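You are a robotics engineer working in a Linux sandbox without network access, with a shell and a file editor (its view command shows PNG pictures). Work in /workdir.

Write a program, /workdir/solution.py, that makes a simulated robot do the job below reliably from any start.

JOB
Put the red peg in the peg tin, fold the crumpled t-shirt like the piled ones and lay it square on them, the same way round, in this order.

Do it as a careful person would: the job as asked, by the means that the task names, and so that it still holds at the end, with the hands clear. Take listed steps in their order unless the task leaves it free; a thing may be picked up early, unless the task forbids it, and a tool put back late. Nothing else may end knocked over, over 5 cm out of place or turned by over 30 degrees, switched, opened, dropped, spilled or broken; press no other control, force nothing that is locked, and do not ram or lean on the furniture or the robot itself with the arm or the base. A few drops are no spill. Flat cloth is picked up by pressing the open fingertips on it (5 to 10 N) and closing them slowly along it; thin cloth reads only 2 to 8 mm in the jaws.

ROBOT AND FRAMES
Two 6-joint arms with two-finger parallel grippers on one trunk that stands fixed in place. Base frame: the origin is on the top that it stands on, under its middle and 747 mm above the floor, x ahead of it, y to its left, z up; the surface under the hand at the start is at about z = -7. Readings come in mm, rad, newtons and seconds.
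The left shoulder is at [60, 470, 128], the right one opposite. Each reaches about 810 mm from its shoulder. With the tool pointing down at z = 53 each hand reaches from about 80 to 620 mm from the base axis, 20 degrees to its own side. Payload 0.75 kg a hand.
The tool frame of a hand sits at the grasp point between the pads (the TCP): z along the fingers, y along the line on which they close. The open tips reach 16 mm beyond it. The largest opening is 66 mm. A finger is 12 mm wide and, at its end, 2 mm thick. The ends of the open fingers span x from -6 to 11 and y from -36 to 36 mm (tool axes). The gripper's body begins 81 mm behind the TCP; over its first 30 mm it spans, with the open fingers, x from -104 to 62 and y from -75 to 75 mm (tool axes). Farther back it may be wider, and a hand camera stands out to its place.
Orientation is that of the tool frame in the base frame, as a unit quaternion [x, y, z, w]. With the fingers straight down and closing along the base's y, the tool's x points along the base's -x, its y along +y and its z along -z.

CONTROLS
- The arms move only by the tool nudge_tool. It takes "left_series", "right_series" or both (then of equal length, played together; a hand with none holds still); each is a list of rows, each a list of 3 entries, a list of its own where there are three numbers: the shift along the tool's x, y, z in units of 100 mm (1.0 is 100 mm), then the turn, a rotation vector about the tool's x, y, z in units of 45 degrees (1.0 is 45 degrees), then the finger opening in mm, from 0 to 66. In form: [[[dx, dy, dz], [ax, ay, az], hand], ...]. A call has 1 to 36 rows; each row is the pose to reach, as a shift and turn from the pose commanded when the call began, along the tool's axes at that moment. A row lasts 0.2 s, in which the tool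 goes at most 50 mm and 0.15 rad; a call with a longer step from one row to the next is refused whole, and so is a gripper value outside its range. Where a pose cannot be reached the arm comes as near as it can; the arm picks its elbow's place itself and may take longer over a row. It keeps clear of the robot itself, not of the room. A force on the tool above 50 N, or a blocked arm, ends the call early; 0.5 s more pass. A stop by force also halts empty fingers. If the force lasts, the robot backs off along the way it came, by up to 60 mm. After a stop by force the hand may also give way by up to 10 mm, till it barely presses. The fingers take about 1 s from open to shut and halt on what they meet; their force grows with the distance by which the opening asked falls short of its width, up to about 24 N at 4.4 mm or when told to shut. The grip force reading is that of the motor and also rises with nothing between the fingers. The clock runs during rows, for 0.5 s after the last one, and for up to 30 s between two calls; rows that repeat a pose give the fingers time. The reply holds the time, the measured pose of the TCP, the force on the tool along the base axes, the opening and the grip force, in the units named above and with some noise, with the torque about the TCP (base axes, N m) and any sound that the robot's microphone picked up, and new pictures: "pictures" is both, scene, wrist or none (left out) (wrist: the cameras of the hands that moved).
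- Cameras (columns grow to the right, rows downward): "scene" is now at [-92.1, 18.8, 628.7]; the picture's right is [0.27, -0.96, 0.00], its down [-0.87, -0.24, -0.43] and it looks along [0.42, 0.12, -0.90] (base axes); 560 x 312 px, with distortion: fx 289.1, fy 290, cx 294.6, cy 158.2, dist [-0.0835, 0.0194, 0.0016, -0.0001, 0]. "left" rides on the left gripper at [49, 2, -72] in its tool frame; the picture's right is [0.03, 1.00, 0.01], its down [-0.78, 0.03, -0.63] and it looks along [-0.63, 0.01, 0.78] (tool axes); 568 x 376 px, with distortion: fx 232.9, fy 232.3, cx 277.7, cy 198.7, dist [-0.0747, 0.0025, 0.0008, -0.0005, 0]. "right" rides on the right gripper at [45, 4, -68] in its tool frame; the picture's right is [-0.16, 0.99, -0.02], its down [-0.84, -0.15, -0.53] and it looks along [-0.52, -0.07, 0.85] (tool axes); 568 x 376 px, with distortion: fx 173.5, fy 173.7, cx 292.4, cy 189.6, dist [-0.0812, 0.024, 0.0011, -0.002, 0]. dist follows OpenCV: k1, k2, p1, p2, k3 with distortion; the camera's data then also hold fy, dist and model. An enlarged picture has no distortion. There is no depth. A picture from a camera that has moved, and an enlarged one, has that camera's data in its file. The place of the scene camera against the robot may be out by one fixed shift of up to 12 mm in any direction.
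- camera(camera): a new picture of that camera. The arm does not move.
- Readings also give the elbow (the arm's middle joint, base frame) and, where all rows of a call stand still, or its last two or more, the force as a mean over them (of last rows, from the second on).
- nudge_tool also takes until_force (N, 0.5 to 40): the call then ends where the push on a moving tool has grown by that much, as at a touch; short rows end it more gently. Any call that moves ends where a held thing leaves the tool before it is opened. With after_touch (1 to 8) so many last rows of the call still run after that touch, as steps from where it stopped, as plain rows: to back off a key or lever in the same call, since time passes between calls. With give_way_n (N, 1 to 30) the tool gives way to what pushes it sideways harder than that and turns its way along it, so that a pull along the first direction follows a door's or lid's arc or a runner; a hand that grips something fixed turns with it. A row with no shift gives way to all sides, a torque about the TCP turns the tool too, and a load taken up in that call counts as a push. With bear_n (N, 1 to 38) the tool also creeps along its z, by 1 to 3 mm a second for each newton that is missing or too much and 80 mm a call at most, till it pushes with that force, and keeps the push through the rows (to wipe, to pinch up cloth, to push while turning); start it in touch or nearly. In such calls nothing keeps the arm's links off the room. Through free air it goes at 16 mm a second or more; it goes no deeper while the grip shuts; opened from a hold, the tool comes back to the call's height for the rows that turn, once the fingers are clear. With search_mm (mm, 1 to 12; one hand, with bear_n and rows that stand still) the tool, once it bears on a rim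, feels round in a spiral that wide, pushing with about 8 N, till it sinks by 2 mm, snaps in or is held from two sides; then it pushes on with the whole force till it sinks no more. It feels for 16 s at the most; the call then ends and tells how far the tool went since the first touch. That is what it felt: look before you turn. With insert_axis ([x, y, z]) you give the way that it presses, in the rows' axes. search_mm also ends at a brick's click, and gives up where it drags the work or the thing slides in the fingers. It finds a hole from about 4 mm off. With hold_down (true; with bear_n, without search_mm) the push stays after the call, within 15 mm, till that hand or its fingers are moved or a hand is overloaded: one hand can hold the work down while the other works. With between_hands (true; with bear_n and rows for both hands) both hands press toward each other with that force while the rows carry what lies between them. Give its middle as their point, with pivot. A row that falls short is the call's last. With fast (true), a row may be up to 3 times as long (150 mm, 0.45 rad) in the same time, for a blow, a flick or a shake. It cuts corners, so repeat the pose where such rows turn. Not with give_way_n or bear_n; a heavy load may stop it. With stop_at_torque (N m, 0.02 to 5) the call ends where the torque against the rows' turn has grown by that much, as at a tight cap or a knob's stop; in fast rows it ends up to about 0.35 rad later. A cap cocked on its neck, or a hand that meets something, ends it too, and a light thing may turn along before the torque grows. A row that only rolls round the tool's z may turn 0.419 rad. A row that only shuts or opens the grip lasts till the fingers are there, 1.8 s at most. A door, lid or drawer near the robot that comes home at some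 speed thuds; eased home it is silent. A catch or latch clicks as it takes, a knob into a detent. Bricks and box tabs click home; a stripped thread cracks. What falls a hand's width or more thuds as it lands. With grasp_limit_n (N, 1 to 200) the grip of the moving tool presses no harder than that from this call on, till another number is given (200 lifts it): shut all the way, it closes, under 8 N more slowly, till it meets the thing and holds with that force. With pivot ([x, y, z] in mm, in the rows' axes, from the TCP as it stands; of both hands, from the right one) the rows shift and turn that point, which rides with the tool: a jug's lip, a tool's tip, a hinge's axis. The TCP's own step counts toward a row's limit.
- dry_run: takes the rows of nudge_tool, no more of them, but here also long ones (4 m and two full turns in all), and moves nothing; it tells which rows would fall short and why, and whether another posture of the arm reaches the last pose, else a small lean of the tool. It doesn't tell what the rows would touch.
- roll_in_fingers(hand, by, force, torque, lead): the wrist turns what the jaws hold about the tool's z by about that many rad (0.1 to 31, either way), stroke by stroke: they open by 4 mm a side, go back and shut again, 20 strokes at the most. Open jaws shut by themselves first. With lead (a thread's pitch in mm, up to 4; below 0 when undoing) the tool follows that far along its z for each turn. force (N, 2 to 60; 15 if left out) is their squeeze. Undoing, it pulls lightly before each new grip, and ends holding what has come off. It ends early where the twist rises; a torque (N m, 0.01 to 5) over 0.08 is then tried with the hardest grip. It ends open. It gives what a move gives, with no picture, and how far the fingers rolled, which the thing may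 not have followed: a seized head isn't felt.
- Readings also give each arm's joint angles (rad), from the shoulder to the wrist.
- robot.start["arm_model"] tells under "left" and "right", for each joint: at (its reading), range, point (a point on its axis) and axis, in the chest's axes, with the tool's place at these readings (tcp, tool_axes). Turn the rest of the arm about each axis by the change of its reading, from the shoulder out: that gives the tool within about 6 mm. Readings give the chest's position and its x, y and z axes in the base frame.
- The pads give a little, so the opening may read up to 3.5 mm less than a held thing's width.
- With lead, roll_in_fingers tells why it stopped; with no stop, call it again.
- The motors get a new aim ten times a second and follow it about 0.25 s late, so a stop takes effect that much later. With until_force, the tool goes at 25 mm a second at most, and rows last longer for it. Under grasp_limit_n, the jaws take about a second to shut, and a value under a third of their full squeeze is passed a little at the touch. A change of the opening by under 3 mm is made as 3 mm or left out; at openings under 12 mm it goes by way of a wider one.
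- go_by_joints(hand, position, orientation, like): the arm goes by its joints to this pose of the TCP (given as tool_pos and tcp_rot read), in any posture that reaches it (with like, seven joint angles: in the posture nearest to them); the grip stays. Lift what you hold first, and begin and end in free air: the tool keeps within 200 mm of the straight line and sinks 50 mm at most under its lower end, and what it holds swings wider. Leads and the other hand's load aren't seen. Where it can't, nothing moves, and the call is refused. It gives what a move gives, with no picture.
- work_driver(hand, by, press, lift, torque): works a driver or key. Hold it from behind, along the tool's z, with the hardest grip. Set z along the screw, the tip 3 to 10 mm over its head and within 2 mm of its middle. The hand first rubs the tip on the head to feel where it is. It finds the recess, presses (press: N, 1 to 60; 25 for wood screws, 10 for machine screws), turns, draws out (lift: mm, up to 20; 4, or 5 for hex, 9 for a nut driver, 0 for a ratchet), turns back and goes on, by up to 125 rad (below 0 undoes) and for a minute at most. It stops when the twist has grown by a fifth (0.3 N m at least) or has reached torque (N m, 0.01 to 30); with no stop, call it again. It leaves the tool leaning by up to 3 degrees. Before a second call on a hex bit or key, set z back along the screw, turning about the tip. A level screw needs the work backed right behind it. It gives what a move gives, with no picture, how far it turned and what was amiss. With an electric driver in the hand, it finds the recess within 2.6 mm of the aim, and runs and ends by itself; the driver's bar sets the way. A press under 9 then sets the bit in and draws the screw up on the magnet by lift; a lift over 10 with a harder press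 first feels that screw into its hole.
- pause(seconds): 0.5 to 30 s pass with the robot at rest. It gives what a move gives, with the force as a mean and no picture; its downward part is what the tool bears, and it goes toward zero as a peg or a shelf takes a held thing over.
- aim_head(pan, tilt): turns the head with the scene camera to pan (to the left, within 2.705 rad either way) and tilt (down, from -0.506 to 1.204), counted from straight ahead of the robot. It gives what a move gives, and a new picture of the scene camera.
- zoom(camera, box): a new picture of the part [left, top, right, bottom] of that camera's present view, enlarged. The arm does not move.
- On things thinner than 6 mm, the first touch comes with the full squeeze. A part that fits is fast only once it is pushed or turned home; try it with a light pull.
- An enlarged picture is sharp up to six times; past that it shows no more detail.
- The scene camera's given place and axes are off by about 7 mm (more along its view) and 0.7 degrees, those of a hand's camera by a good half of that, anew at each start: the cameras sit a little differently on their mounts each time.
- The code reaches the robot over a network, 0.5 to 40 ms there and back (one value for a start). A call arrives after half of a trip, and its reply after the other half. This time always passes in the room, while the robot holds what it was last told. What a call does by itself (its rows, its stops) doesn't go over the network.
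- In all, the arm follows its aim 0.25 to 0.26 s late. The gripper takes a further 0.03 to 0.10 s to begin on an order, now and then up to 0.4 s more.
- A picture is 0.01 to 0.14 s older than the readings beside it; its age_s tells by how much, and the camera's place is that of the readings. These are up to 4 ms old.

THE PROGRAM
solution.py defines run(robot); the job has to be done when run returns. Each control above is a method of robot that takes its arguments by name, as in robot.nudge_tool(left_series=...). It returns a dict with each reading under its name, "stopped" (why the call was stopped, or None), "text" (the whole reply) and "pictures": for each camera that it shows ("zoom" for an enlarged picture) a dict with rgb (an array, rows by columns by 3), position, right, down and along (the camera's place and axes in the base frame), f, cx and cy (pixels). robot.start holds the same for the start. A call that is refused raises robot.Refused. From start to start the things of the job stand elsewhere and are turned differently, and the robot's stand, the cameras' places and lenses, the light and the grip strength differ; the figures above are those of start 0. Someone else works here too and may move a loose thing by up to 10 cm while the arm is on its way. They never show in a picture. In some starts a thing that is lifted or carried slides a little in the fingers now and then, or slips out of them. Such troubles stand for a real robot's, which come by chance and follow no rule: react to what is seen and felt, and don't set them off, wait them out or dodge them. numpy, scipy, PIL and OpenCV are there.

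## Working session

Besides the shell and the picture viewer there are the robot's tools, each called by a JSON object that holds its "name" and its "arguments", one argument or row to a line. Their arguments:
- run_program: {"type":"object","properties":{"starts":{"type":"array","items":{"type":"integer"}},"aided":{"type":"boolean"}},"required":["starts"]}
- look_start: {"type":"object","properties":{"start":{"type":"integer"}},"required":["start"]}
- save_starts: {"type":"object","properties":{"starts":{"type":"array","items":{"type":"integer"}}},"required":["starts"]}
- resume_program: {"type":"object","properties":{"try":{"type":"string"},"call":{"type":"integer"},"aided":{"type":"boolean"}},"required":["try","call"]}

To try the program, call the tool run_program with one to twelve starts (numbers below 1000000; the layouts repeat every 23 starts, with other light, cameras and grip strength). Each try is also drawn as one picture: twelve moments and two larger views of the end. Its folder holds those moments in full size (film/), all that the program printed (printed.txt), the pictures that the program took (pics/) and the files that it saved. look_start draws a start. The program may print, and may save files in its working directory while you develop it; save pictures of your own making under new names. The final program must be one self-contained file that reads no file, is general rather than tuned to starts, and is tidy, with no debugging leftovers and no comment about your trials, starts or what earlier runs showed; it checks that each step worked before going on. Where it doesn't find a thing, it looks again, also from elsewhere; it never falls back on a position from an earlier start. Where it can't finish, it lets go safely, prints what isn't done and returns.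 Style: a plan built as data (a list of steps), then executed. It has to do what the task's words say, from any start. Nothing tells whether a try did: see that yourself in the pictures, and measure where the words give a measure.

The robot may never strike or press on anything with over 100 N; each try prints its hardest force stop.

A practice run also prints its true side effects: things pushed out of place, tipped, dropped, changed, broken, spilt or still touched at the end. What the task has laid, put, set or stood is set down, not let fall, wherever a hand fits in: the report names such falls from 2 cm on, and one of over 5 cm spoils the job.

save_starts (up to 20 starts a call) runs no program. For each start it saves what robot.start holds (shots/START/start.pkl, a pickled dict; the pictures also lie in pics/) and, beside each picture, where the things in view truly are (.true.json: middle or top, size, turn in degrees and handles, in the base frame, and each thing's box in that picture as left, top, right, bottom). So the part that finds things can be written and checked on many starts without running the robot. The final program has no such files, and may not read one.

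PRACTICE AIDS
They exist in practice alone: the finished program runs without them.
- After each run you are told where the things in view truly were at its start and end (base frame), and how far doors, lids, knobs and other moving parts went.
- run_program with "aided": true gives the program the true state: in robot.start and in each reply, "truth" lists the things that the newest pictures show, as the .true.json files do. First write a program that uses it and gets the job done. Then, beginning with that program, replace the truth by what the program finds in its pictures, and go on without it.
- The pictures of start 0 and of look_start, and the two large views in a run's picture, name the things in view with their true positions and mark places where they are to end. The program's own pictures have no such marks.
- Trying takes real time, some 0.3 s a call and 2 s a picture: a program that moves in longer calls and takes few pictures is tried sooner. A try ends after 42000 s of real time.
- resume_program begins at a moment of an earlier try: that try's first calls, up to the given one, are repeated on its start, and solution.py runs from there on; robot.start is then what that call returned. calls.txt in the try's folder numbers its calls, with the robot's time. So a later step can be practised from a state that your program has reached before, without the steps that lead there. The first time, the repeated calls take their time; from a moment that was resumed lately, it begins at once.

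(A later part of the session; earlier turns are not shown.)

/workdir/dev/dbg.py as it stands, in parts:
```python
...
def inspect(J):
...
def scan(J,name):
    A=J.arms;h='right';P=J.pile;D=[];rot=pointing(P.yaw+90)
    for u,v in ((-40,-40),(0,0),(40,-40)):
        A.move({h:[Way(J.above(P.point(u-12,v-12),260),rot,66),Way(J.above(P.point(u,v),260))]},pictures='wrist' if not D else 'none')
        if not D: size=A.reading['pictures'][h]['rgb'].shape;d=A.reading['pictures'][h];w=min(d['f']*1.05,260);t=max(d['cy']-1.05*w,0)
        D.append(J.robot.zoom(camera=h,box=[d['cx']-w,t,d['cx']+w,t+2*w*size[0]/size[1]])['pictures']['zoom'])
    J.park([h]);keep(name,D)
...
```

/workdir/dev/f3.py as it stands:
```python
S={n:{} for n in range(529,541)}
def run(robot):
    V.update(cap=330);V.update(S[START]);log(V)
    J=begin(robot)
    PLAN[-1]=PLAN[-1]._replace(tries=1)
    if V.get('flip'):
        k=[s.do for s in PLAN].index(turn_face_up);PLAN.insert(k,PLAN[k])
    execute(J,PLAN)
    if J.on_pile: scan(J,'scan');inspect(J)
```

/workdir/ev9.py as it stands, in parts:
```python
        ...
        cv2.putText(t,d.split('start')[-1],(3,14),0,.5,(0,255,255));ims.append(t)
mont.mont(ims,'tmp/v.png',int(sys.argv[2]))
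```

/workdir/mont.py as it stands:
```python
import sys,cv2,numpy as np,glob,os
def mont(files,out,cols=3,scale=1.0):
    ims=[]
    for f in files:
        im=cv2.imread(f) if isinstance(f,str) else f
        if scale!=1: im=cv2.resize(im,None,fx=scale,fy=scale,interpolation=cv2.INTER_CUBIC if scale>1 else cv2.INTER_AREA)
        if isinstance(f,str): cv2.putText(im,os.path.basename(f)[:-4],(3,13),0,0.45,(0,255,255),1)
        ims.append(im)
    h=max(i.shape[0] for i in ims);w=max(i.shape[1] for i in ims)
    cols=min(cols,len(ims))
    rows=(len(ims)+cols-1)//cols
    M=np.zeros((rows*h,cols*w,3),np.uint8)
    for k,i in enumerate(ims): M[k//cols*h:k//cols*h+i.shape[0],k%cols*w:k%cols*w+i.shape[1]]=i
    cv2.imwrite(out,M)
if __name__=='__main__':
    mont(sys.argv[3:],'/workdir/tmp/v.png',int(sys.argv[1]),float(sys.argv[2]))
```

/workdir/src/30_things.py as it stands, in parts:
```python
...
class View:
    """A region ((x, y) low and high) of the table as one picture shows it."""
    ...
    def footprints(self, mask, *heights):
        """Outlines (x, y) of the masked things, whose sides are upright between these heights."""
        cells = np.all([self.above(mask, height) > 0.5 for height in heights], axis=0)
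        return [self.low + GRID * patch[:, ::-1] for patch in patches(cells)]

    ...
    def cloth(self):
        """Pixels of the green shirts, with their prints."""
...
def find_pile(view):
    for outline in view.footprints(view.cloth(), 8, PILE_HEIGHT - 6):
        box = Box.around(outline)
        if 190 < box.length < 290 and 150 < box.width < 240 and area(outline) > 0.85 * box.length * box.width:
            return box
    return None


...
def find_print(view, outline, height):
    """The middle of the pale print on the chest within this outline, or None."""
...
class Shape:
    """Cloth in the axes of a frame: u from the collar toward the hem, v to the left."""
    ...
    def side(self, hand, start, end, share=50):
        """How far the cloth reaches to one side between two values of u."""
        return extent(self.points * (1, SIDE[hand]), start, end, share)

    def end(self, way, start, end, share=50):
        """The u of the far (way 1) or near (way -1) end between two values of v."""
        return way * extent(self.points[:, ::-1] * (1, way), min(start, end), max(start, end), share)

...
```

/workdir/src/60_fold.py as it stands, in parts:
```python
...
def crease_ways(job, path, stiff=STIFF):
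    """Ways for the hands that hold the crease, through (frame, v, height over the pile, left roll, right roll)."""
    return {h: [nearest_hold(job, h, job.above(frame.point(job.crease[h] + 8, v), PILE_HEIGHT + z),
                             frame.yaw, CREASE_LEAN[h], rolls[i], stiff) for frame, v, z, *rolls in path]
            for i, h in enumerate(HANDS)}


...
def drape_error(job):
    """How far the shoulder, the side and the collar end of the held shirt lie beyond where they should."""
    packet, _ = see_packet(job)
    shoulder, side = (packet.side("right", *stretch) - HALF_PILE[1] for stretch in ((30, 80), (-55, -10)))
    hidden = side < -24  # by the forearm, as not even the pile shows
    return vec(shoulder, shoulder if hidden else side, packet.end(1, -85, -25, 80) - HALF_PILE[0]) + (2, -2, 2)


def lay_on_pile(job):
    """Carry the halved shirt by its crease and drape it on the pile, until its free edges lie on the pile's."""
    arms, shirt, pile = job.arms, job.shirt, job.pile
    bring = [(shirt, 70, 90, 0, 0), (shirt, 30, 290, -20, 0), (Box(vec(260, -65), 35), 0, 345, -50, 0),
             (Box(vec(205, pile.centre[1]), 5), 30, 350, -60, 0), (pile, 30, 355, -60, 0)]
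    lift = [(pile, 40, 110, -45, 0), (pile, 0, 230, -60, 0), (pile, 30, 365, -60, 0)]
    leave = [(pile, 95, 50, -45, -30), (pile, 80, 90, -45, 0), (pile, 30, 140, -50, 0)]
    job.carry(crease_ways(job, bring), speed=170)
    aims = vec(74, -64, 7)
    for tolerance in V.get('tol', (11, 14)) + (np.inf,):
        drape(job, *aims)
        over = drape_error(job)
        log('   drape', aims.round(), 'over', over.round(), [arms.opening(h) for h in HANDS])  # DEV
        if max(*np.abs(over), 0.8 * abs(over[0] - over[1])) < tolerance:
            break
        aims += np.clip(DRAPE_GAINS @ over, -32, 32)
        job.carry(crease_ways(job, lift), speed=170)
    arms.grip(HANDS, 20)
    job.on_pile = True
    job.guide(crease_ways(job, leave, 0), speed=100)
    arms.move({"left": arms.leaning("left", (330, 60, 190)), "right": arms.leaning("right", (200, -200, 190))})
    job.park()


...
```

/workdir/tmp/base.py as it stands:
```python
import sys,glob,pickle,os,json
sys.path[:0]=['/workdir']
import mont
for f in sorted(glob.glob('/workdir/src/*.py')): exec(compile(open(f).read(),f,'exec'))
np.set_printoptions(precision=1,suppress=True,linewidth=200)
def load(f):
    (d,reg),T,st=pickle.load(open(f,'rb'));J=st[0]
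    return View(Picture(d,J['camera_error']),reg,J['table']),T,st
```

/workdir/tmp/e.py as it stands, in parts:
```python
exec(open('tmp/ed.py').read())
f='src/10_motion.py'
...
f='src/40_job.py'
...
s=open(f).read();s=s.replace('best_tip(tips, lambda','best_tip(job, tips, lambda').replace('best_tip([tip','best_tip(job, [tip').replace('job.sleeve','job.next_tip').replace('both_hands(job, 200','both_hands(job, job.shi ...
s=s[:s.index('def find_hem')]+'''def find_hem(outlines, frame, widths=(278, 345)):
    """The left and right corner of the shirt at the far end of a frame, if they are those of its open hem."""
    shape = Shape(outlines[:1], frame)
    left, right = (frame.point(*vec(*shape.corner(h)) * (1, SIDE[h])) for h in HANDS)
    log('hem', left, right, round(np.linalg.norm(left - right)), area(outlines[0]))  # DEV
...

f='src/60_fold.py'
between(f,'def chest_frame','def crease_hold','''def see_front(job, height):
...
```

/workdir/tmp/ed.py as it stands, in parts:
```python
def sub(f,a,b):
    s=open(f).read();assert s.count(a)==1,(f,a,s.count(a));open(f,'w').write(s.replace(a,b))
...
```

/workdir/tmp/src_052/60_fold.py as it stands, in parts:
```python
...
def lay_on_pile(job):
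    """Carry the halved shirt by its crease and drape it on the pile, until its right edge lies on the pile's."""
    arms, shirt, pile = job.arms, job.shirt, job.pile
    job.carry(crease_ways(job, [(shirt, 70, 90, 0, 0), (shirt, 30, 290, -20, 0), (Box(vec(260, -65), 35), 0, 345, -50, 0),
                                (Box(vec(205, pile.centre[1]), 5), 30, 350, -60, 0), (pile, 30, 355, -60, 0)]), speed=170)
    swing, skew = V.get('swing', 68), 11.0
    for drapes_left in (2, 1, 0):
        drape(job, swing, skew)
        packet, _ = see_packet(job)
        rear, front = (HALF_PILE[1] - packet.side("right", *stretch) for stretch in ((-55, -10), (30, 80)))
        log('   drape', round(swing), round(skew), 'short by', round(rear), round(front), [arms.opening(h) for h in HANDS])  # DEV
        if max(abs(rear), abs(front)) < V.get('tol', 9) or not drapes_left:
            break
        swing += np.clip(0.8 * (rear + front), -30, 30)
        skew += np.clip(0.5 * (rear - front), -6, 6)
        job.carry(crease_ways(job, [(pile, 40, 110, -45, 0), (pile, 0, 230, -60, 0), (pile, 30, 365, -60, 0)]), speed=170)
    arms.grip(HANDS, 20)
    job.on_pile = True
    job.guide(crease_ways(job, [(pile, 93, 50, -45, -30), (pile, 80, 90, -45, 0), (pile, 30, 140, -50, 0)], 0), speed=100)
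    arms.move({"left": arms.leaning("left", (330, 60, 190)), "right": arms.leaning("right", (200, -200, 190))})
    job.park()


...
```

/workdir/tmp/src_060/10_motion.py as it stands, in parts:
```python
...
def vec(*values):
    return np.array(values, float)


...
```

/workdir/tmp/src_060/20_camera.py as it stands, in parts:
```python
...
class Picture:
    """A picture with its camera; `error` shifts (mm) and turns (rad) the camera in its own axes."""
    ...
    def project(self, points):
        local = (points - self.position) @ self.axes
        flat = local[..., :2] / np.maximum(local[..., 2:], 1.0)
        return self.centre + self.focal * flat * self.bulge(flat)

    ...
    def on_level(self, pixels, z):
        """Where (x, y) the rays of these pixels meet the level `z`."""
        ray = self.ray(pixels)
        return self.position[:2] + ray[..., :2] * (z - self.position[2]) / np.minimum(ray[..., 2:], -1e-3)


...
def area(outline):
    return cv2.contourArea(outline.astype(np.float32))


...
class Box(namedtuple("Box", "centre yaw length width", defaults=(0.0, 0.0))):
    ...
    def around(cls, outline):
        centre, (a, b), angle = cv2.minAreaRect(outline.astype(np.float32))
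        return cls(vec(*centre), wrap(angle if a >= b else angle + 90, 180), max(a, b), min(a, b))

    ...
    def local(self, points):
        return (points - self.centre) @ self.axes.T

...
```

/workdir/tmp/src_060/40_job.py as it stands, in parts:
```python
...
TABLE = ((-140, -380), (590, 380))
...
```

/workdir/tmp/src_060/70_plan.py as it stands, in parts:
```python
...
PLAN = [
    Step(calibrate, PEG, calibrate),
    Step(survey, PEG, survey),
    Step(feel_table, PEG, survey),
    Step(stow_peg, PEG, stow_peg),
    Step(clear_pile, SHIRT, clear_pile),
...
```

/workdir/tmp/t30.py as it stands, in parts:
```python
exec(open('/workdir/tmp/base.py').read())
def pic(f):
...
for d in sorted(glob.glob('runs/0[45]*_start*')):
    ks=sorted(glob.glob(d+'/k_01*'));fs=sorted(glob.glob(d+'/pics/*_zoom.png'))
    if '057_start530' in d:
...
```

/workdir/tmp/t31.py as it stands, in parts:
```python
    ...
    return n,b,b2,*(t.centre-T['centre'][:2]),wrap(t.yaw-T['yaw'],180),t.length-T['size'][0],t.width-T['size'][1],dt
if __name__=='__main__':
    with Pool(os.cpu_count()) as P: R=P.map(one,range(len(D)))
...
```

{"name": "run_program", "arguments": {
  "starts": [541,542,543,544,545,546,547,548,549,550,551,552]
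}}

```text
start 541: the program ran to its end; ended at 274 s after 147 calls; force stops 0; side effects: none; picture: runs/060_start541/film.png
truly, at the start (base frame, mm): red peg middle [110.0, 3.0, 6.0], turned 65.0 degrees; peg tin top [325.0, -128.0, 3.0], turned -77.0 degrees; green t-shirt middle [135.0, 174.0, 24.0], its own corners (two of the hem, then the upper outer ends) [[151.0, 166.0, 0.0], [125.0, 227.0, 0.0], [108.0, 265.0, 4.0], [191.0, 93.0, 0.0]], the middle of its top edge [149.0, 288.0, 0.0], 24% lying open; blue peg middle [339.0, -97.0, 10.0], turned -77.0 degrees; peg tin middle [325.0, -128.0, 15.0], turned -77.0 degrees; folded green t-shirt middle [32.0, -235.0, 30.0], turned -97.0 degrees; folded green t-shirt middle [42.0, -234.0, 9.0], turned -100.0 degrees; washing basket middle [495.0, 568.0, 34.0], turned 11.0 degrees
truly, at the end (base frame, mm): red peg middle [323.0, -144.0, 10.0], turned 103.0 degrees; peg tin top [325.0, -128.0, 3.0], turned -77.0 degrees; green t-shirt middle [22.0, -231.0, 53.0], its own corners (two of the hem, then the upper outer ends) [[102.0, -214.0, 44.0], [91.0, -222.0, 46.0], [83.0, -183.0, 42.0], [22.0, -273.0, 52.0]], the middle of its top edge [137.0, -250.0, 44.0], 28% lying open; washing basket middle [495.0, 568.0, 34.0], turned 11.0 degrees; peg tin middle [325.0, -128.0, 15.0], turned -77.0 degrees; folded green t-shirt middle [32.0, -235.0, 30.0], turned -97.0 degrees; folded green t-shirt middle [42.0, -234.0, 9.0], turned -100.0 degrees; blue peg middle [341.0, -96.0, 10.0], turned -75.0 degrees

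start 542: the program ran to its end; ended at 272 s after 147 calls; force stops 0; side effects: none; picture: runs/060_start542/film.png
truly, at the start (base frame, mm): red peg middle [318.0, -11.0, 6.0], turned -63.0 degrees; peg tin top [234.0, -275.0, 3.0], turned -106.0 degrees; green t-shirt middle [171.0, 163.0, 24.0], its own corners (two of the hem, then the upper outer ends) [[190.0, 162.0, 0.0], [142.0, 208.0, 0.0], [111.0, 237.0, 4.0], [254.0, 110.0, -1.0]], the middle of its top edge [140.0, 274.0, 0.0], 24% lying open; blue peg middle [259.0, -255.0, 11.0], turned -106.0 degrees; peg tin middle [234.0, -275.0, 17.0], turned -106.0 degrees; folded green t-shirt middle [-18.0, -229.0, 29.0], turned -91.0 degrees; folded green t-shirt middle [-5.0, -222.0, 8.0], turned -93.0 degrees; washing basket middle [459.0, 440.0, 32.0], turned -22.0 degrees
truly, at the end (base frame, mm): red peg middle [231.0, -282.0, 11.0], turned -106.0 degrees; peg tin top [236.0, -276.0, 3.0], turned -106.0 degrees; green t-shirt middle [-29.0, -229.0, 51.0], its own corners (two of the hem, then the upper outer ends) [[79.0, -166.0, 44.0], [39.0, -229.0, 41.0], [7.0, -205.0, 41.0], [-36.0, -261.0, 50.0]], the middle of its top edge [72.0, -213.0, 44.0], 29% lying open; washing basket middle [459.0, 440.0, 32.0], turned -22.0 degrees; peg tin middle [236.0, -276.0, 17.0], turned -106.0 degrees; blue peg middle [266.0, -256.0, 11.0], turned -105.0 degrees; folded green t-shirt middle [-5.0, -222.0, 8.0], turned -93.0 degrees

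start 543: the program ran to its end; ended at 259 s after 141 calls; force stops 0; side effects: none; picture: runs/060_start543/film.png
truly, at the start (base frame, mm): red peg middle [355.0, -21.0, 3.0], turned -76.0 degrees; peg tin top [333.0, -197.0, 0.0], turned -96.0 degrees; green t-shirt middle [205.0, 146.0, 21.0], its own corners (two of the hem, then the upper outer ends) [[220.0, 135.0, -3.0], [204.0, 199.0, -3.0], [193.0, 240.0, 1.0], [248.0, 57.0, -4.0]], the middle of its top edge [237.0, 256.0, -3.0], 24% lying open; blue peg middle [353.0, -174.0, 8.0], turned -96.0 degrees; peg tin middle [333.0, -197.0, 14.0], turned -96.0 degrees; folded green t-shirt middle [94.0, -218.0, 27.0], turned -92.0 degrees; folded green t-shirt middle [104.0, -218.0, 5.0], turned -95.0 degrees
truly, at the end (base frame, mm): red peg middle [324.0, -208.0, 8.0], turned -105.0 degrees; peg tin top [331.0, -202.0, 0.0], turned -103.0 degrees; green t-shirt middle [89.0, -225.0, 49.0], its own corners (two of the hem, then the upper outer ends) [[196.0, -176.0, 47.0], [176.0, -234.0, 39.0], [148.0, -195.0, 38.0], [90.0, -265.0, 56.0]], the middle of its top edge [195.0, -222.0, 42.0], 28% lying open; washing basket middle [448.0, 605.0, 33.0], turned 10.0 degrees; peg tin middle [331.0, -202.0, 14.0], turned -103.0 degrees; blue peg middle [360.0, -182.0, 8.0], turned -105.0 degrees; folded green t-shirt middle [94.0, -218.0, 27.0], turned -92.0 degrees; folded green t-shirt middle [104.0, -218.0, 5.0], turned -95.0 degrees

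start 544: the program ran to its end; ended at 362 s after 205 calls; force stops 0; side effects: none; picture: runs/060_start544/film.png
truly, at the start (base frame, mm): red peg middle [279.0, 18.0, 7.0], turned 104.0 degrees; peg tin top [349.0, -167.0, 3.0], turned -108.0 degrees; green t-shirt middle [159.0, 192.0, 24.0], its own corners (two of the hem, then the upper outer ends) [[177.0, 184.0, 0.0], [146.0, 243.0, 0.0], [127.0, 281.0, 4.0], [221.0, 114.0, 0.0]], the middle of its top edge [166.0, 306.0, 0.0], 24% lying open; peg tin middle [349.0, -167.0, 16.0], turned -108.0 degrees; blue peg middle [376.0, -151.0, 11.0], turned -108.0 degrees; folded green t-shirt middle [54.0, -225.0, 30.0], turned -89.0 degrees; folded green t-shirt middle [64.0, -222.0, 9.0], turned -92.0 degrees; washing basket middle [461.0, 556.0, 37.0], turned -3.0 degrees
truly, at the end (base frame, mm): red peg middle [341.0, -179.0, 11.0], turned 71.0 degrees; peg tin top [349.0, -167.0, 3.0], turned -108.0 degrees; green t-shirt middle [50.0, -225.0, 52.0], its own corners (two of the hem, then the upper outer ends) [[145.0, -196.0, 42.0], [132.0, -214.0, 42.0], [72.0, -193.0, 41.0], [56.0, -255.0, 53.0]], the middle of its top edge [161.0, -222.0, 45.0], 28% lying open; washing basket middle [461.0, 556.0, 37.0], turned -3.0 degrees; peg tin middle [349.0, -167.0, 16.0], turned -108.0 degrees; blue peg middle [379.0, -150.0, 11.0], turned -103.0 degrees; folded green t-shirt middle [54.0, -225.0, 30.0], turned -89.0 degrees; folded green t-shirt middle [64.0, -221.0, 9.0], turned -92.0 degrees
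open_hem: the shirt has not opened
open_hem: the shirt has not opened

start 545: the program ran to its end; ended at 315 s after 165 calls; force stops 0; side effects: none; picture: runs/060_start545/film.png
truly, at the start (base frame, mm): red peg middle [382.0, 118.0, 7.0], turned -147.0 degrees; peg tin top [323.0, -153.0, 3.0], turned -83.0 degrees; green t-shirt middle [172.0, 190.0, 24.0], its own corners (two of the hem, then the upper outer ends) [[190.0, 184.0, 0.0], [153.0, 240.0, 0.0], [129.0, 275.0, 4.0], [242.0, 120.0, 0.0]], the middle of its top edge [165.0, 305.0, 0.0], 24% lying open; blue peg middle [338.0, -128.0, 11.0], turned -83.0 degrees; peg tin middle [323.0, -153.0, 16.0], turned -83.0 degrees; washing basket middle [478.0, 528.0, 34.0], turned 3.0 degrees; folded green t-shirt middle [29.0, -180.0, 30.0], turned -97.0 degrees; folded green t-shirt middle [39.0, -180.0, 9.0], turned -100.0 degrees
truly, at the end (base frame, mm): red peg middle [319.0, -175.0, 11.0], turned -84.0 degrees; peg tin top [318.0, -153.0, 3.0], turned -85.0 degrees; green t-shirt middle [18.0, -173.0, 53.0], its own corners (two of the hem, then the upper outer ends) [[109.0, -170.0, 45.0], [113.0, -209.0, 42.0], [71.0, -158.0, 45.0], [16.0, -205.0, 58.0]], the middle of its top edge [123.0, -180.0, 52.0], 29% lying open; washing basket middle [478.0, 528.0, 34.0], turned 3.0 degrees; peg tin middle [318.0, -153.0, 16.0], turned -85.0 degrees; blue peg middle [334.0, -128.0, 11.0], turned -85.0 degrees; folded green t-shirt middle [29.0, -180.0, 30.0], turned -97.0 degrees; folded green t-shirt middle [39.0, -180.0, 9.0], turned -100.0 degrees

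start 546: the program ran to its end; ended at 282 s after 149 calls; force stops 0; side effects: none; picture: runs/060_start546/film.png
truly, at the start (base frame, mm): red peg middle [302.0, 114.0, 5.0], turned -155.0 degrees; peg tin top [338.0, -138.0, 1.0], turned -73.0 degrees; green t-shirt middle [176.0, 220.0, 23.0], its own corners (two of the hem, then the upper outer ends) [[191.0, 209.0, -2.0], [174.0, 273.0, -1.0], [162.0, 314.0, 3.0], [220.0, 132.0, -2.0]], the middle of its top edge [206.0, 331.0, -1.0], 24% lying open; blue peg middle [348.0, -107.0, 10.0], turned -73.0 degrees; peg tin middle [338.0, -138.0, 16.0], turned -73.0 degrees; washing basket middle [491.0, 604.0, 33.0], turned -3.0 degrees; folded green t-shirt middle [56.0, -254.0, 28.0], turned -91.0 degrees; folded green t-shirt middle [66.0, -251.0, 7.0], turned -93.0 degrees
truly, at the end (base frame, mm): red peg middle [340.0, -147.0, 9.0], turned -64.0 degrees; peg tin top [340.0, -135.0, 1.0], turned -73.0 degrees; green t-shirt middle [41.0, -261.0, 51.0], its own corners (two of the hem, then the upper outer ends) [[151.0, -212.0, 40.0], [98.0, -250.0, 44.0], [68.0, -227.0, 45.0], [50.0, -298.0, 51.0]], the middle of its top edge [155.0, -257.0, 43.0], 29% lying open; washing basket middle [491.0, 604.0, 33.0], turned -3.0 degrees; folded green t-shirt middle [56.0, -254.0, 28.0], turned -91.0 degrees; folded green t-shirt middle [66.0, -251.0, 7.0], turned -93.0 degrees; peg tin middle [340.0, -135.0, 16.0], turned -73.0 degrees; blue peg middle [351.0, -104.0, 10.0], turned -72.0 degrees

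start 547: the program ran to its end; ended at 275 s after 150 calls; force stops 0; side effects: none; picture: runs/060_start547/film.png
truly, at the start (base frame, mm): red peg middle [118.0, 27.0, -1.0], turned 6.0 degrees; peg tin top [384.0, -84.0, -5.0], turned -76.0 degrees; green t-shirt middle [117.0, 213.0, 16.0], its own corners (two of the hem, then the upper outer ends) [[133.0, 203.0, -8.0], [111.0, 266.0, -8.0], [97.0, 306.0, -4.0], [167.0, 128.0, -9.0]], the middle of its top edge [140.0, 326.0, -8.0], 24% lying open; blue peg middle [396.0, -55.0, 3.0], turned -76.0 degrees; peg tin middle [384.0, -84.0, 9.0], turned -76.0 degrees; washing basket middle [455.0, 585.0, 26.0], turned -23.0 degrees; folded green t-shirt middle [61.0, -244.0, 22.0], turned -88.0 degrees; folded green t-shirt middle [71.0, -240.0, 1.0], turned -91.0 degrees
truly, at the end (base frame, mm): red peg middle [385.0, -99.0, 3.0], turned 101.0 degrees; peg tin top [384.0, -84.0, -5.0], turned -76.0 degrees; green t-shirt middle [49.0, -242.0, 44.0], its own corners (two of the hem, then the upper outer ends) [[149.0, -167.0, 35.0], [114.0, -210.0, 34.0], [74.0, -215.0, 33.0], [45.0, -275.0, 41.0]], the middle of its top edge [155.0, -230.0, 46.0], 27% lying open; washing basket middle [455.0, 585.0, 26.0], turned -23.0 degrees; folded green t-shirt middle [61.0, -244.0, 22.0], turned -88.0 degrees; folded green t-shirt middle [71.0, -240.0, 1.0], turned -91.0 degrees; peg tin middle [384.0, -84.0, 9.0], turned -76.0 degrees; blue peg middle [401.0, -49.0, 3.0], turned -78.0 degrees

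start 548: the program ran to its end; ended at 258 s after 148 calls; force stops 0; side effects: none; picture: runs/060_start548/film.png
truly, at the start (base frame, mm): red peg middle [251.0, -32.0, 2.0], turned 99.0 degrees; peg tin top [304.0, -222.0, -2.0], turned -101.0 degrees; green t-shirt middle [50.0, 159.0, 19.0], its own corners (two of the hem, then the upper outer ends) [[69.0, 156.0, -5.0], [24.0, 206.0, -5.0], [-5.0, 236.0, -1.0], [130.0, 101.0, -6.0]], the middle of its top edge [26.0, 272.0, -5.0], 24% lying open; blue peg middle [328.0, -200.0, 6.0], turned -101.0 degrees; peg tin middle [304.0, -222.0, 12.0], turned -101.0 degrees; folded green t-shirt middle [0.0, -231.0, 25.0], turned -86.0 degrees; folded green t-shirt middle [10.0, -226.0, 4.0], turned -89.0 degrees
truly, at the end (base frame, mm): red peg middle [297.0, -232.0, 6.0], turned 84.0 degrees; peg tin top [304.0, -222.0, -2.0], turned -101.0 degrees; green t-shirt middle [-7.0, -232.0, 48.0], its own corners (two of the hem, then the upper outer ends) [[80.0, -206.0, 37.0], [84.0, -226.0, 36.0], [26.0, -184.0, 38.0], [13.0, -263.0, 44.0]], the middle of its top edge [100.0, -221.0, 41.0], 28% lying open; washing basket middle [348.0, 521.0, 29.0], turned -3.0 degrees; peg tin middle [304.0, -222.0, 12.0], turned -101.0 degrees; blue peg middle [330.0, -200.0, 6.0], turned -98.0 degrees; folded green t-shirt middle [0.0, -231.0, 25.0], turned -86.0 degrees; folded green t-shirt middle [10.0, -226.0, 4.0], turned -89.0 degrees

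start 549: the program ran to its end; ended at 277 s after 147 calls; force stops 0; side effects: none; picture: runs/060_start549/film.png
truly, at the start (base frame, mm): red peg middle [101.0, 24.0, 4.0], turned 43.0 degrees; peg tin top [317.0, -199.0, -1.0], turned -94.0 degrees; green t-shirt middle [182.0, 183.0, 21.0], its own corners (two of the hem, then the upper outer ends) [[197.0, 171.0, -4.0], [183.0, 236.0, -4.0], [174.0, 277.0, 0.0], [222.0, 92.0, -4.0]], the middle of its top edge [218.0, 292.0, -3.0], 24% lying open; blue peg middle [338.0, -175.0, 8.0], turned -94.0 degrees; peg tin middle [317.0, -199.0, 13.0], turned -94.0 degrees; folded green t-shirt middle [39.0, -232.0, 26.0], turned -95.0 degrees; folded green t-shirt middle [50.0, -229.0, 5.0], turned -98.0 degrees
truly, at the end (base frame, mm): red peg middle [313.0, -208.0, 8.0], turned 85.0 degrees; peg tin top [318.0, -199.0, -1.0], turned -94.0 degrees; green t-shirt middle [40.0, -234.0, 48.0], its own corners (two of the hem, then the upper outer ends) [[135.0, -215.0, 38.0], [129.0, -246.0, 38.0], [90.0, -197.0, 38.0], [39.0, -276.0, 53.0]], the middle of its top edge [151.0, -230.0, 39.0], 28% lying open; peg tin middle [318.0, -199.0, 13.0], turned -94.0 degrees; blue peg middle [342.0, -175.0, 8.0], turned -90.0 degrees; washing basket middle [562.0, 509.0, 29.0], turned -7.0 degrees; folded green t-shirt middle [39.0, -232.0, 26.0], turned -95.0 degrees; folded green t-shirt middle [50.0, -229.0, 5.0], turned -98.0 degrees

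start 550: the program ran to its end; ended at 259 s after 148 calls; force stops 0; side effects: none; picture: runs/060_start550/film.png
truly, at the start (base frame, mm): red peg middle [114.0, -77.0, 2.0], turned -22.0 degrees; peg tin top [322.0, -197.0, -2.0], turned -95.0 degrees; green t-shirt middle [169.0, 140.0, 20.0], its own corners (two of the hem, then the upper outer ends) [[188.0, 140.0, -4.0], [136.0, 182.0, -4.0], [103.0, 209.0, 0.0], [256.0, 93.0, -5.0]], the middle of its top edge [129.0, 248.0, -4.0], 24% lying open; blue peg middle [342.0, -172.0, 6.0], turned -95.0 degrees; peg tin middle [322.0, -197.0, 12.0], turned -95.0 degrees; folded green t-shirt middle [12.0, -225.0, 26.0], turned -82.0 degrees; folded green t-shirt middle [24.0, -217.0, 5.0], turned -85.0 degrees; washing basket middle [365.0, 543.0, 30.0], turned 35.0 degrees
truly, at the end (base frame, mm): red peg middle [319.0, -217.0, 6.0], turned 82.0 degrees; peg tin top [324.0, -199.0, -2.0], turned -95.0 degrees; green t-shirt middle [8.0, -229.0, 47.0], its own corners (two of the hem, then the upper outer ends) [[86.0, -178.0, 45.0], [90.0, -223.0, 38.0], [48.0, -177.0, 37.0], [15.0, -263.0, 46.0]], the middle of its top edge [117.0, -211.0, 41.0], 29% lying open; washing basket middle [365.0, 543.0, 30.0], turned 35.0 degrees; peg tin middle [324.0, -199.0, 12.0], turned -95.0 degrees; blue peg middle [346.0, -172.0, 6.0], turned -95.0 degrees; folded green t-shirt middle [12.0, -225.0, 26.0], turned -82.0 degrees; folded green t-shirt middle [24.0, -217.0, 5.0], turned -85.0 degrees

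start 551: the program ran to its end; ended at 261 s after 143 calls; force stops 0; side effects: none; picture: runs/060_start551/film.png
truly, at the start (base frame, mm): red peg middle [296.0, 19.0, 6.0], turned 117.0 degrees; peg tin top [325.0, -211.0, 1.0], turned -71.0 degrees; green t-shirt middle [224.0, 184.0, 23.0], its own corners (two of the hem, then the upper outer ends) [[242.0, 179.0, -1.0], [203.0, 233.0, -1.0], [177.0, 267.0, 3.0], [296.0, 118.0, -2.0]], the middle of its top edge [212.0, 299.0, -1.0], 24% lying open; blue peg middle [334.0, -181.0, 10.0], turned -71.0 degrees; peg tin middle [325.0, -211.0, 14.0], turned -71.0 degrees; folded green t-shirt middle [67.0, -216.0, 29.0], turned -84.0 degrees; folded green t-shirt middle [79.0, -209.0, 7.0], turned -86.0 degrees
truly, at the end (base frame, mm): red peg middle [322.0, -220.0, 10.0], turned 112.0 degrees; peg tin top [325.0, -211.0, 1.0], turned -71.0 degrees; green t-shirt middle [71.0, -218.0, 51.0], its own corners (two of the hem, then the upper outer ends) [[165.0, -166.0, 42.0], [169.0, -213.0, 41.0], [100.0, -177.0, 40.0], [95.0, -241.0, 51.0]], the middle of its top edge [170.0, -205.0, 51.0], 28% lying open; washing basket middle [423.0, 569.0, 31.0], turned 5.0 degrees; peg tin middle [325.0, -211.0, 14.0], turned -71.0 degrees; blue peg middle [334.0, -182.0, 10.0], turned -71.0 degrees; folded green t-shirt middle [67.0, -216.0, 29.0], turned -84.0 degrees; folded green t-shirt middle [79.0, -209.0, 7.0], turned -86.0 degrees

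start 552: the program ran to its end; ended at 691 s after 346 calls; force stops 0; side effects: none; picture: runs/060_start552/film.png
truly, at the start (base frame, mm): red peg middle [97.0, -36.0, 1.0], turned 22.0 degrees; peg tin top [259.0, -184.0, -3.0], turned -94.0 degrees; green t-shirt middle [123.0, 217.0, 18.0], its own corners (two of the hem, then the upper outer ends) [[137.0, 205.0, -6.0], [124.0, 270.0, -6.0], [116.0, 312.0, -2.0], [160.0, 126.0, -6.0]], the middle of its top edge [161.0, 325.0, -6.0], 24% lying open; blue peg middle [279.0, -161.0, 5.0], turned -94.0 degrees; peg tin middle [259.0, -184.0, 10.0], turned -94.0 degrees; folded green t-shirt middle [36.0, -235.0, 24.0], turned -93.0 degrees; folded green t-shirt middle [47.0, -231.0, 3.0], turned -95.0 degrees
truly, at the end (base frame, mm): red peg middle [255.0, -199.0, 5.0], turned 86.0 degrees; peg tin top [259.0, -184.0, -3.0], turned -94.0 degrees; green t-shirt middle [41.0, -233.0, 46.0], its own corners (two of the hem, then the upper outer ends) [[115.0, -212.0, 36.0], [126.0, -284.0, 40.0], [99.0, -206.0, 35.0], [37.0, -268.0, 51.0]], the middle of its top edge [143.0, -237.0, 36.0], 28% lying open; washing basket middle [462.0, 547.0, 30.0], turned 11.0 degrees; peg tin middle [259.0, -184.0, 10.0], turned -94.0 degrees; blue peg middle [283.0, -161.0, 5.0], turned -89.0 degrees; folded green t-shirt middle [36.0, -235.0, 24.0], turned -93.0 degrees; folded green t-shirt middle [47.0, -231.0, 3.0], turned -95.0 degrees
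check_packet: the shirt's left edge is 20 mm off the pile's
take_sleeves: the right hand cannot reach [486. 208.  62.]
```

```bash
cd /workdir && cat > ev10.py <<'E'
exec(open('/workdir/tmp/base.py').read())
def pic(f):
    d=json.load(open(f[:-3]+'json'));d={k:(np.array(v) if isinstance(v,list) else v) for k,v in d.items()};d['rgb']=cv2.imread(f)[:,:,::-1];return d
def zooms(d): return sorted(glob.glob(d+'/pics/*_zoom.png'),key=lambda f:int(os.path.basename(f).split('_')[0]))
def frames(d):
    P=[pic(f) for f in zooms(d)];tab=-4
    pile=next(b for b in (find_pile(View(Picture(p),TABLE,tab)) for p in P[8:] if p['f']<400) if b)
    def on(p): return np.linalg.norm(Picture(p).on_level(vec(280,156),tab)-pile.centre)<75 and 400<p['f']<700
    Q=[p for p in P[9:] if on(p)];pile=find_pile(View(Picture(Q[0]),around(pile.centre,165),tab)) or pile
    return P,[p for p in Q if p['f']<Q[0]['f']*.93],pile,tab
if __name__=='__main__':
  ims=[]
  for d in sorted(glob.glob(f'runs/{sys.argv[1]}*')):
    P,Q,pile,tab=frames(d)
    for p in (Q if len(sys.argv)>3 else Q[-1:]):
        v=View(Picture(p),around(pile.centre,190),tab);o=[o for o in v.footprints(v.cloth(),63) if area(o)>1000];s=Shape(o,pile);c=find_print(v,o[0],67)
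        print(d[5:],'front %d rear %d right %d left %d'%(s.end(1,-94,94,97)-114,-s.end(-1,-94,94,97)-114,s.side('right',-114,114,97)-94,s.side('left',-114,114,97)-98),'right edge',[round(s.side('right',u-10,u+10)-94) for u in (70,35,0,-35,-70)],'print',c is not None and pile.local(c).round())
        uv=np.dstack(np.mgrid[155:-155:-1/1.1,140:-140:-1/1.1]);xy=pile.centre+uv@pile.axes
        im=cv2.remap(p['rgb'][:,:,::-1],v.picture.project(np.dstack([xy,np.full(xy.shape[:2],tab+63)])).astype('float32'),None,cv2.INTER_CUBIC)
        cv2.rectangle(im,(round(46*1.1),round(41*1.1)),(round(234*1.1),round(269*1.1)),(0,255,255));cv2.putText(im,d.split('start')[-1],(3,14),0,.5,(0,255,255));ims.append(im)
  mont.mont(ims,'tmp/v.png',int(sys.argv[2]))
E
python3 ev10.py 060 4
```

```text
060_start541 front 2 rear -2 right 0 left 4 right edge [-2, -2, -5, -7, -8] print [-9. -8.]
060_start542 front -6 rear -1 right 10 left 8 right edge [2, 6, 10, 10, 6] print [-17.  -2.]
060_start543 front -5 rear 0 right 12 left 2 right edge [12, 8, 7, 4, 0] print [-11.  -7.]
060_start544 front 4 rear 0 right 5 left 6 right edge [-1, 3, 5, 3, 0] print [-12. -12.]
060_start545 front -11 rear 1 right 9 left 10 right edge [8, 5, 1, -2, -3] print [-19.   7.]
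060_start546 front -6 rear 4 right 16 left 9 right edge [6, 7, 11, 13, 16] print [-20.  -8.]
060_start547 front -7 rear -3 right -1 left 4 right edge [-10, -7, -4, -4, -3] print [-17.  -8.]
060_start548 front 1 rear -4 right 8 left 5 right edge [4, 5, 7, 7, 8] print [-15.  -6.]
060_start549 front 2 rear -1 right 4 left 4 right edge [0, 3, 4, 2, 0] print [-5. -6.]
060_start550 front 5 rear -4 right 9 left 8 right edge [6, 5, 6, 7, 8] print [-14.  -9.]
060_start551 front 3 rear -2 right 4 left 7 right edge [3, 4, 3, 0, -4] print [ -8. -10.]
060_start552 front 7 rear -2 right 5 left 4 right edge [-2, 1, 4, 2, -11] print [-3.  3.]
```

View /workdir/tmp/v.png

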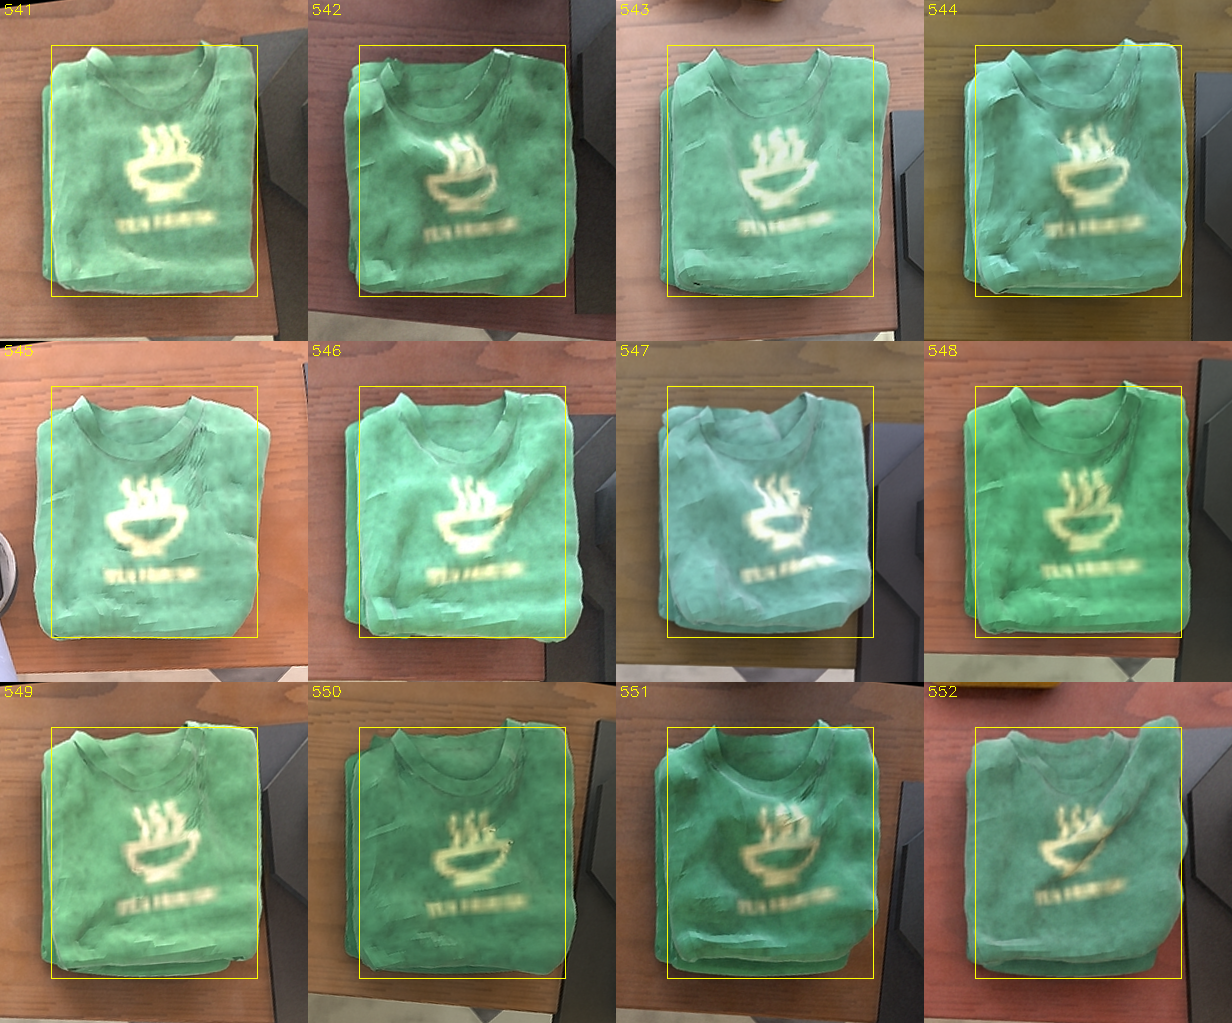

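```bash
cd /workdir; python3 ev10.py 060_start552 4 all; cp tmp/v.png tmp/v1.png; cat > ev11.py <<'E'
import sys,glob,os,cv2,mont
fs=sorted(glob.glob(f'runs/{sys.argv[1]}/pics/*_zoom.png'),key=lambda f:int(os.path.basename(f).split('_')[0]))
print(len(fs));ims=[]
for i in range(int(sys.argv[2]),min(int(sys.argv[3]),len(fs))):
    im=cv2.imread(fs[i]);cv2.putText(im,str(i),(5,25),0,.9,(0,255,255),2);ims.append(im)
mont.mont(ims,'tmp/v.png',int(sys.argv[4]),float(sys.argv[5]))
E
python3 ev11.py 060_start544 24 40 4 0.55
```

```text
060_start552 front 3 rear -15 right -11 left 7 right edge [-14, -16, -14, -12, -55] print [-0.  6.]
060_start552 front 9 rear -17 right 4 left 5 right edge [0, 1, 2, 4, -55] print [3. 6.]
060_start552 front 10 rear -2 right 7 left 23 right edge [-1, 2, 3, 7, -4] print [6. 5.]
060_start552 front 5 rear -24 right -15 left 3 right edge [-18, -17, -18, -21, -82] print [-3.  1.]
060_start552 front 8 rear -24 right 3 left 3 right edge [-1, 0, 0, -8, -80] print [-5.  3.]
060_start552 front 7 rear -2 right 5 left 4 right edge [-2, 1, 4, 2, -11] print [-3.  3.]
61
```

View /workdir/tmp/v1.png

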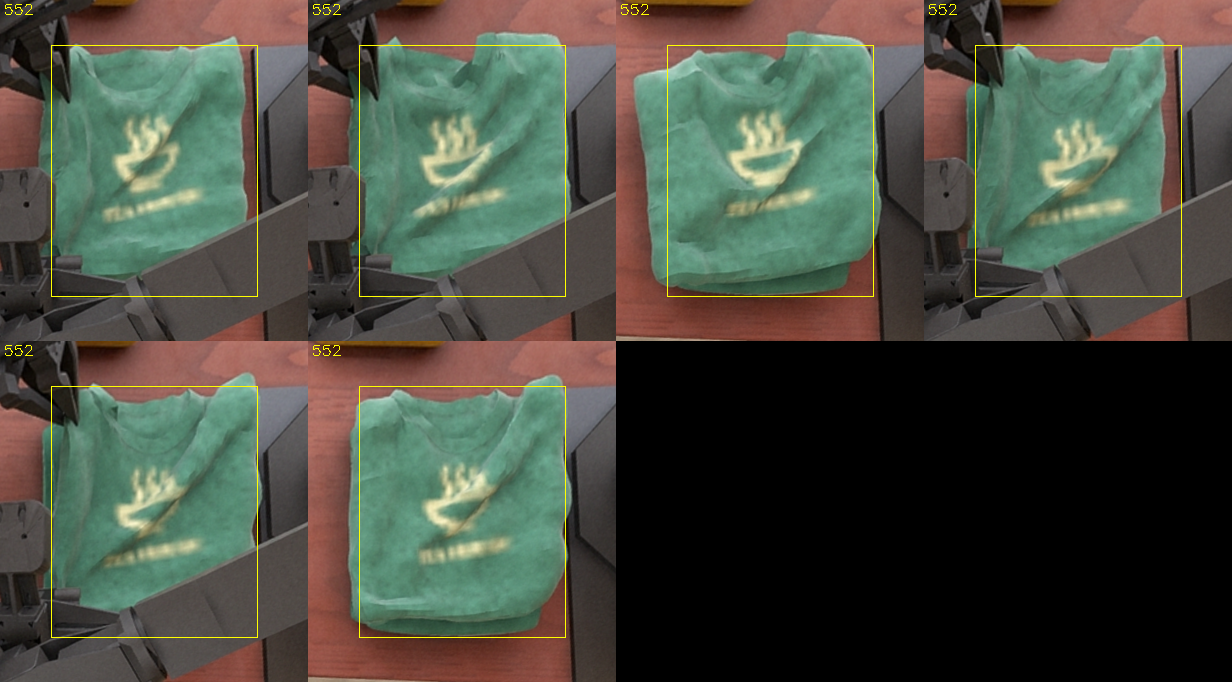

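View /workdir/tmp/v.png

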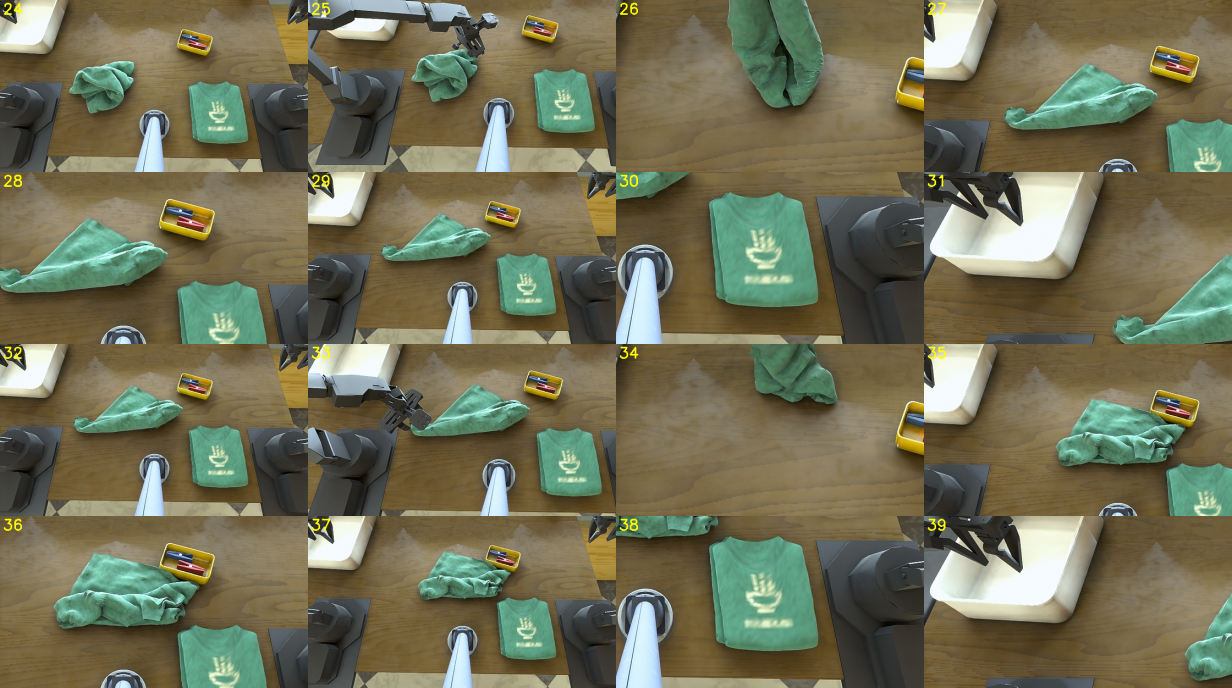

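```bash
cd /workdir && sed -i 's/for p in (Q if len(sys.argv)>3 else Q\[-1:\]):/for p in (eval("Q[%s]"%sys.argv[3]) if len(sys.argv)>3 else Q[-1:]):/' ev10.py && python3 ev10.py 060 4 '-2:-1'
```

```text
060_start541 front 1 rear -24 right -2 left 4 right edge [-4, -5, -6, -46, -112] print [ 4. -3.]
060_start542 front -7 rear -5 right 9 left 5 right edge [4, 6, 8, 10, -32] print [-16.  -2.]
060_start543 front -3 rear -37 right 13 left 2 right edge [9, 3, 4, 1, -48] print False
060_start544 front 4 rear -5 right 4 left 5 right edge [0, 3, 3, 2, 2] print [-10.  -6.]
060_start545 front -12 rear -1 right 4 left 0 right edge [4, -2, -4, -5, -8] print False
060_start546 front -6 rear -31 right 12 left 8 right edge [4, 7, 11, -5, -95] print [-9. -2.]
060_start547 front -9 rear -31 right -1 left 3 right edge [-10, -9, -6, -2, -70] print [-12.  -5.]
060_start548 front -1 rear -5 right 5 left 5 right edge [3, 2, 2, 2, 1] print [-23.  -3.]
060_start549 front 3 rear -24 right 2 left 4 right edge [1, 0, 3, -2, -69] print [-11.  -0.]
060_start550 front 5 rear -4 right 9 left 8 right edge [5, 6, 5, 5, 9] print [-14.  -6.]
060_start551 front 5 rear -5 right 4 left 6 right edge [-1, 3, 3, -2, -6] print [-7. -3.]
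060_start552 front 8 rear -24 right 3 left 3 right edge [-1, 0, 0, -8, -80] print [-5.  3.]
```

View /workdir/tmp/v.png

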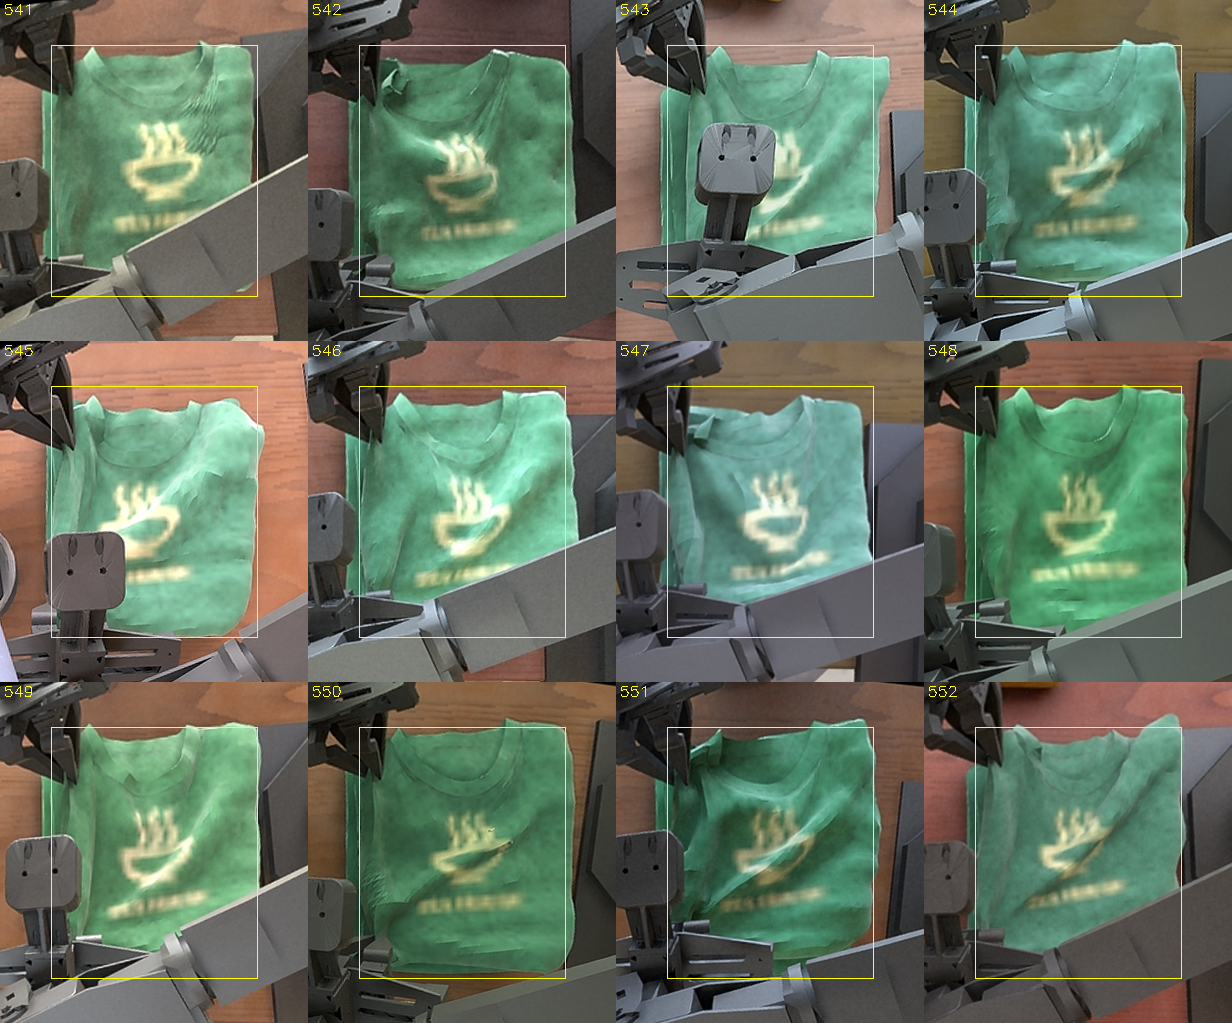

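```bash
cd /workdir && python3 - <<'E'
exec(open('tmp/ed.py').read())
f='src/60_fold.py'
sub(f,"+ (2, -2, 2)\n","+ (2, -1, 5)\n")
sub(f,"aims = vec(74, -64, 7)","aims = vec(75, -63, 10)")
sub(f,"V.get('tol', (11, 14))","V.get('tol', (10, 12))")
sub(f,"job.crease[h] + 8","job.crease[h] + 7")
sub('dev/f3.py',"range(529,541)","range(553,565)")
sub('dev/f3.py',"PLAN[-1]=PLAN[-1]._replace(tries=1)","PLAN[-2]=PLAN[-2]._replace(tries=1)")
sub('dev/f3.py',"scan(J,'scan');inspect(J)","inspect(J)")
E
sh mk.sh f3
```

```text
(no output)
```

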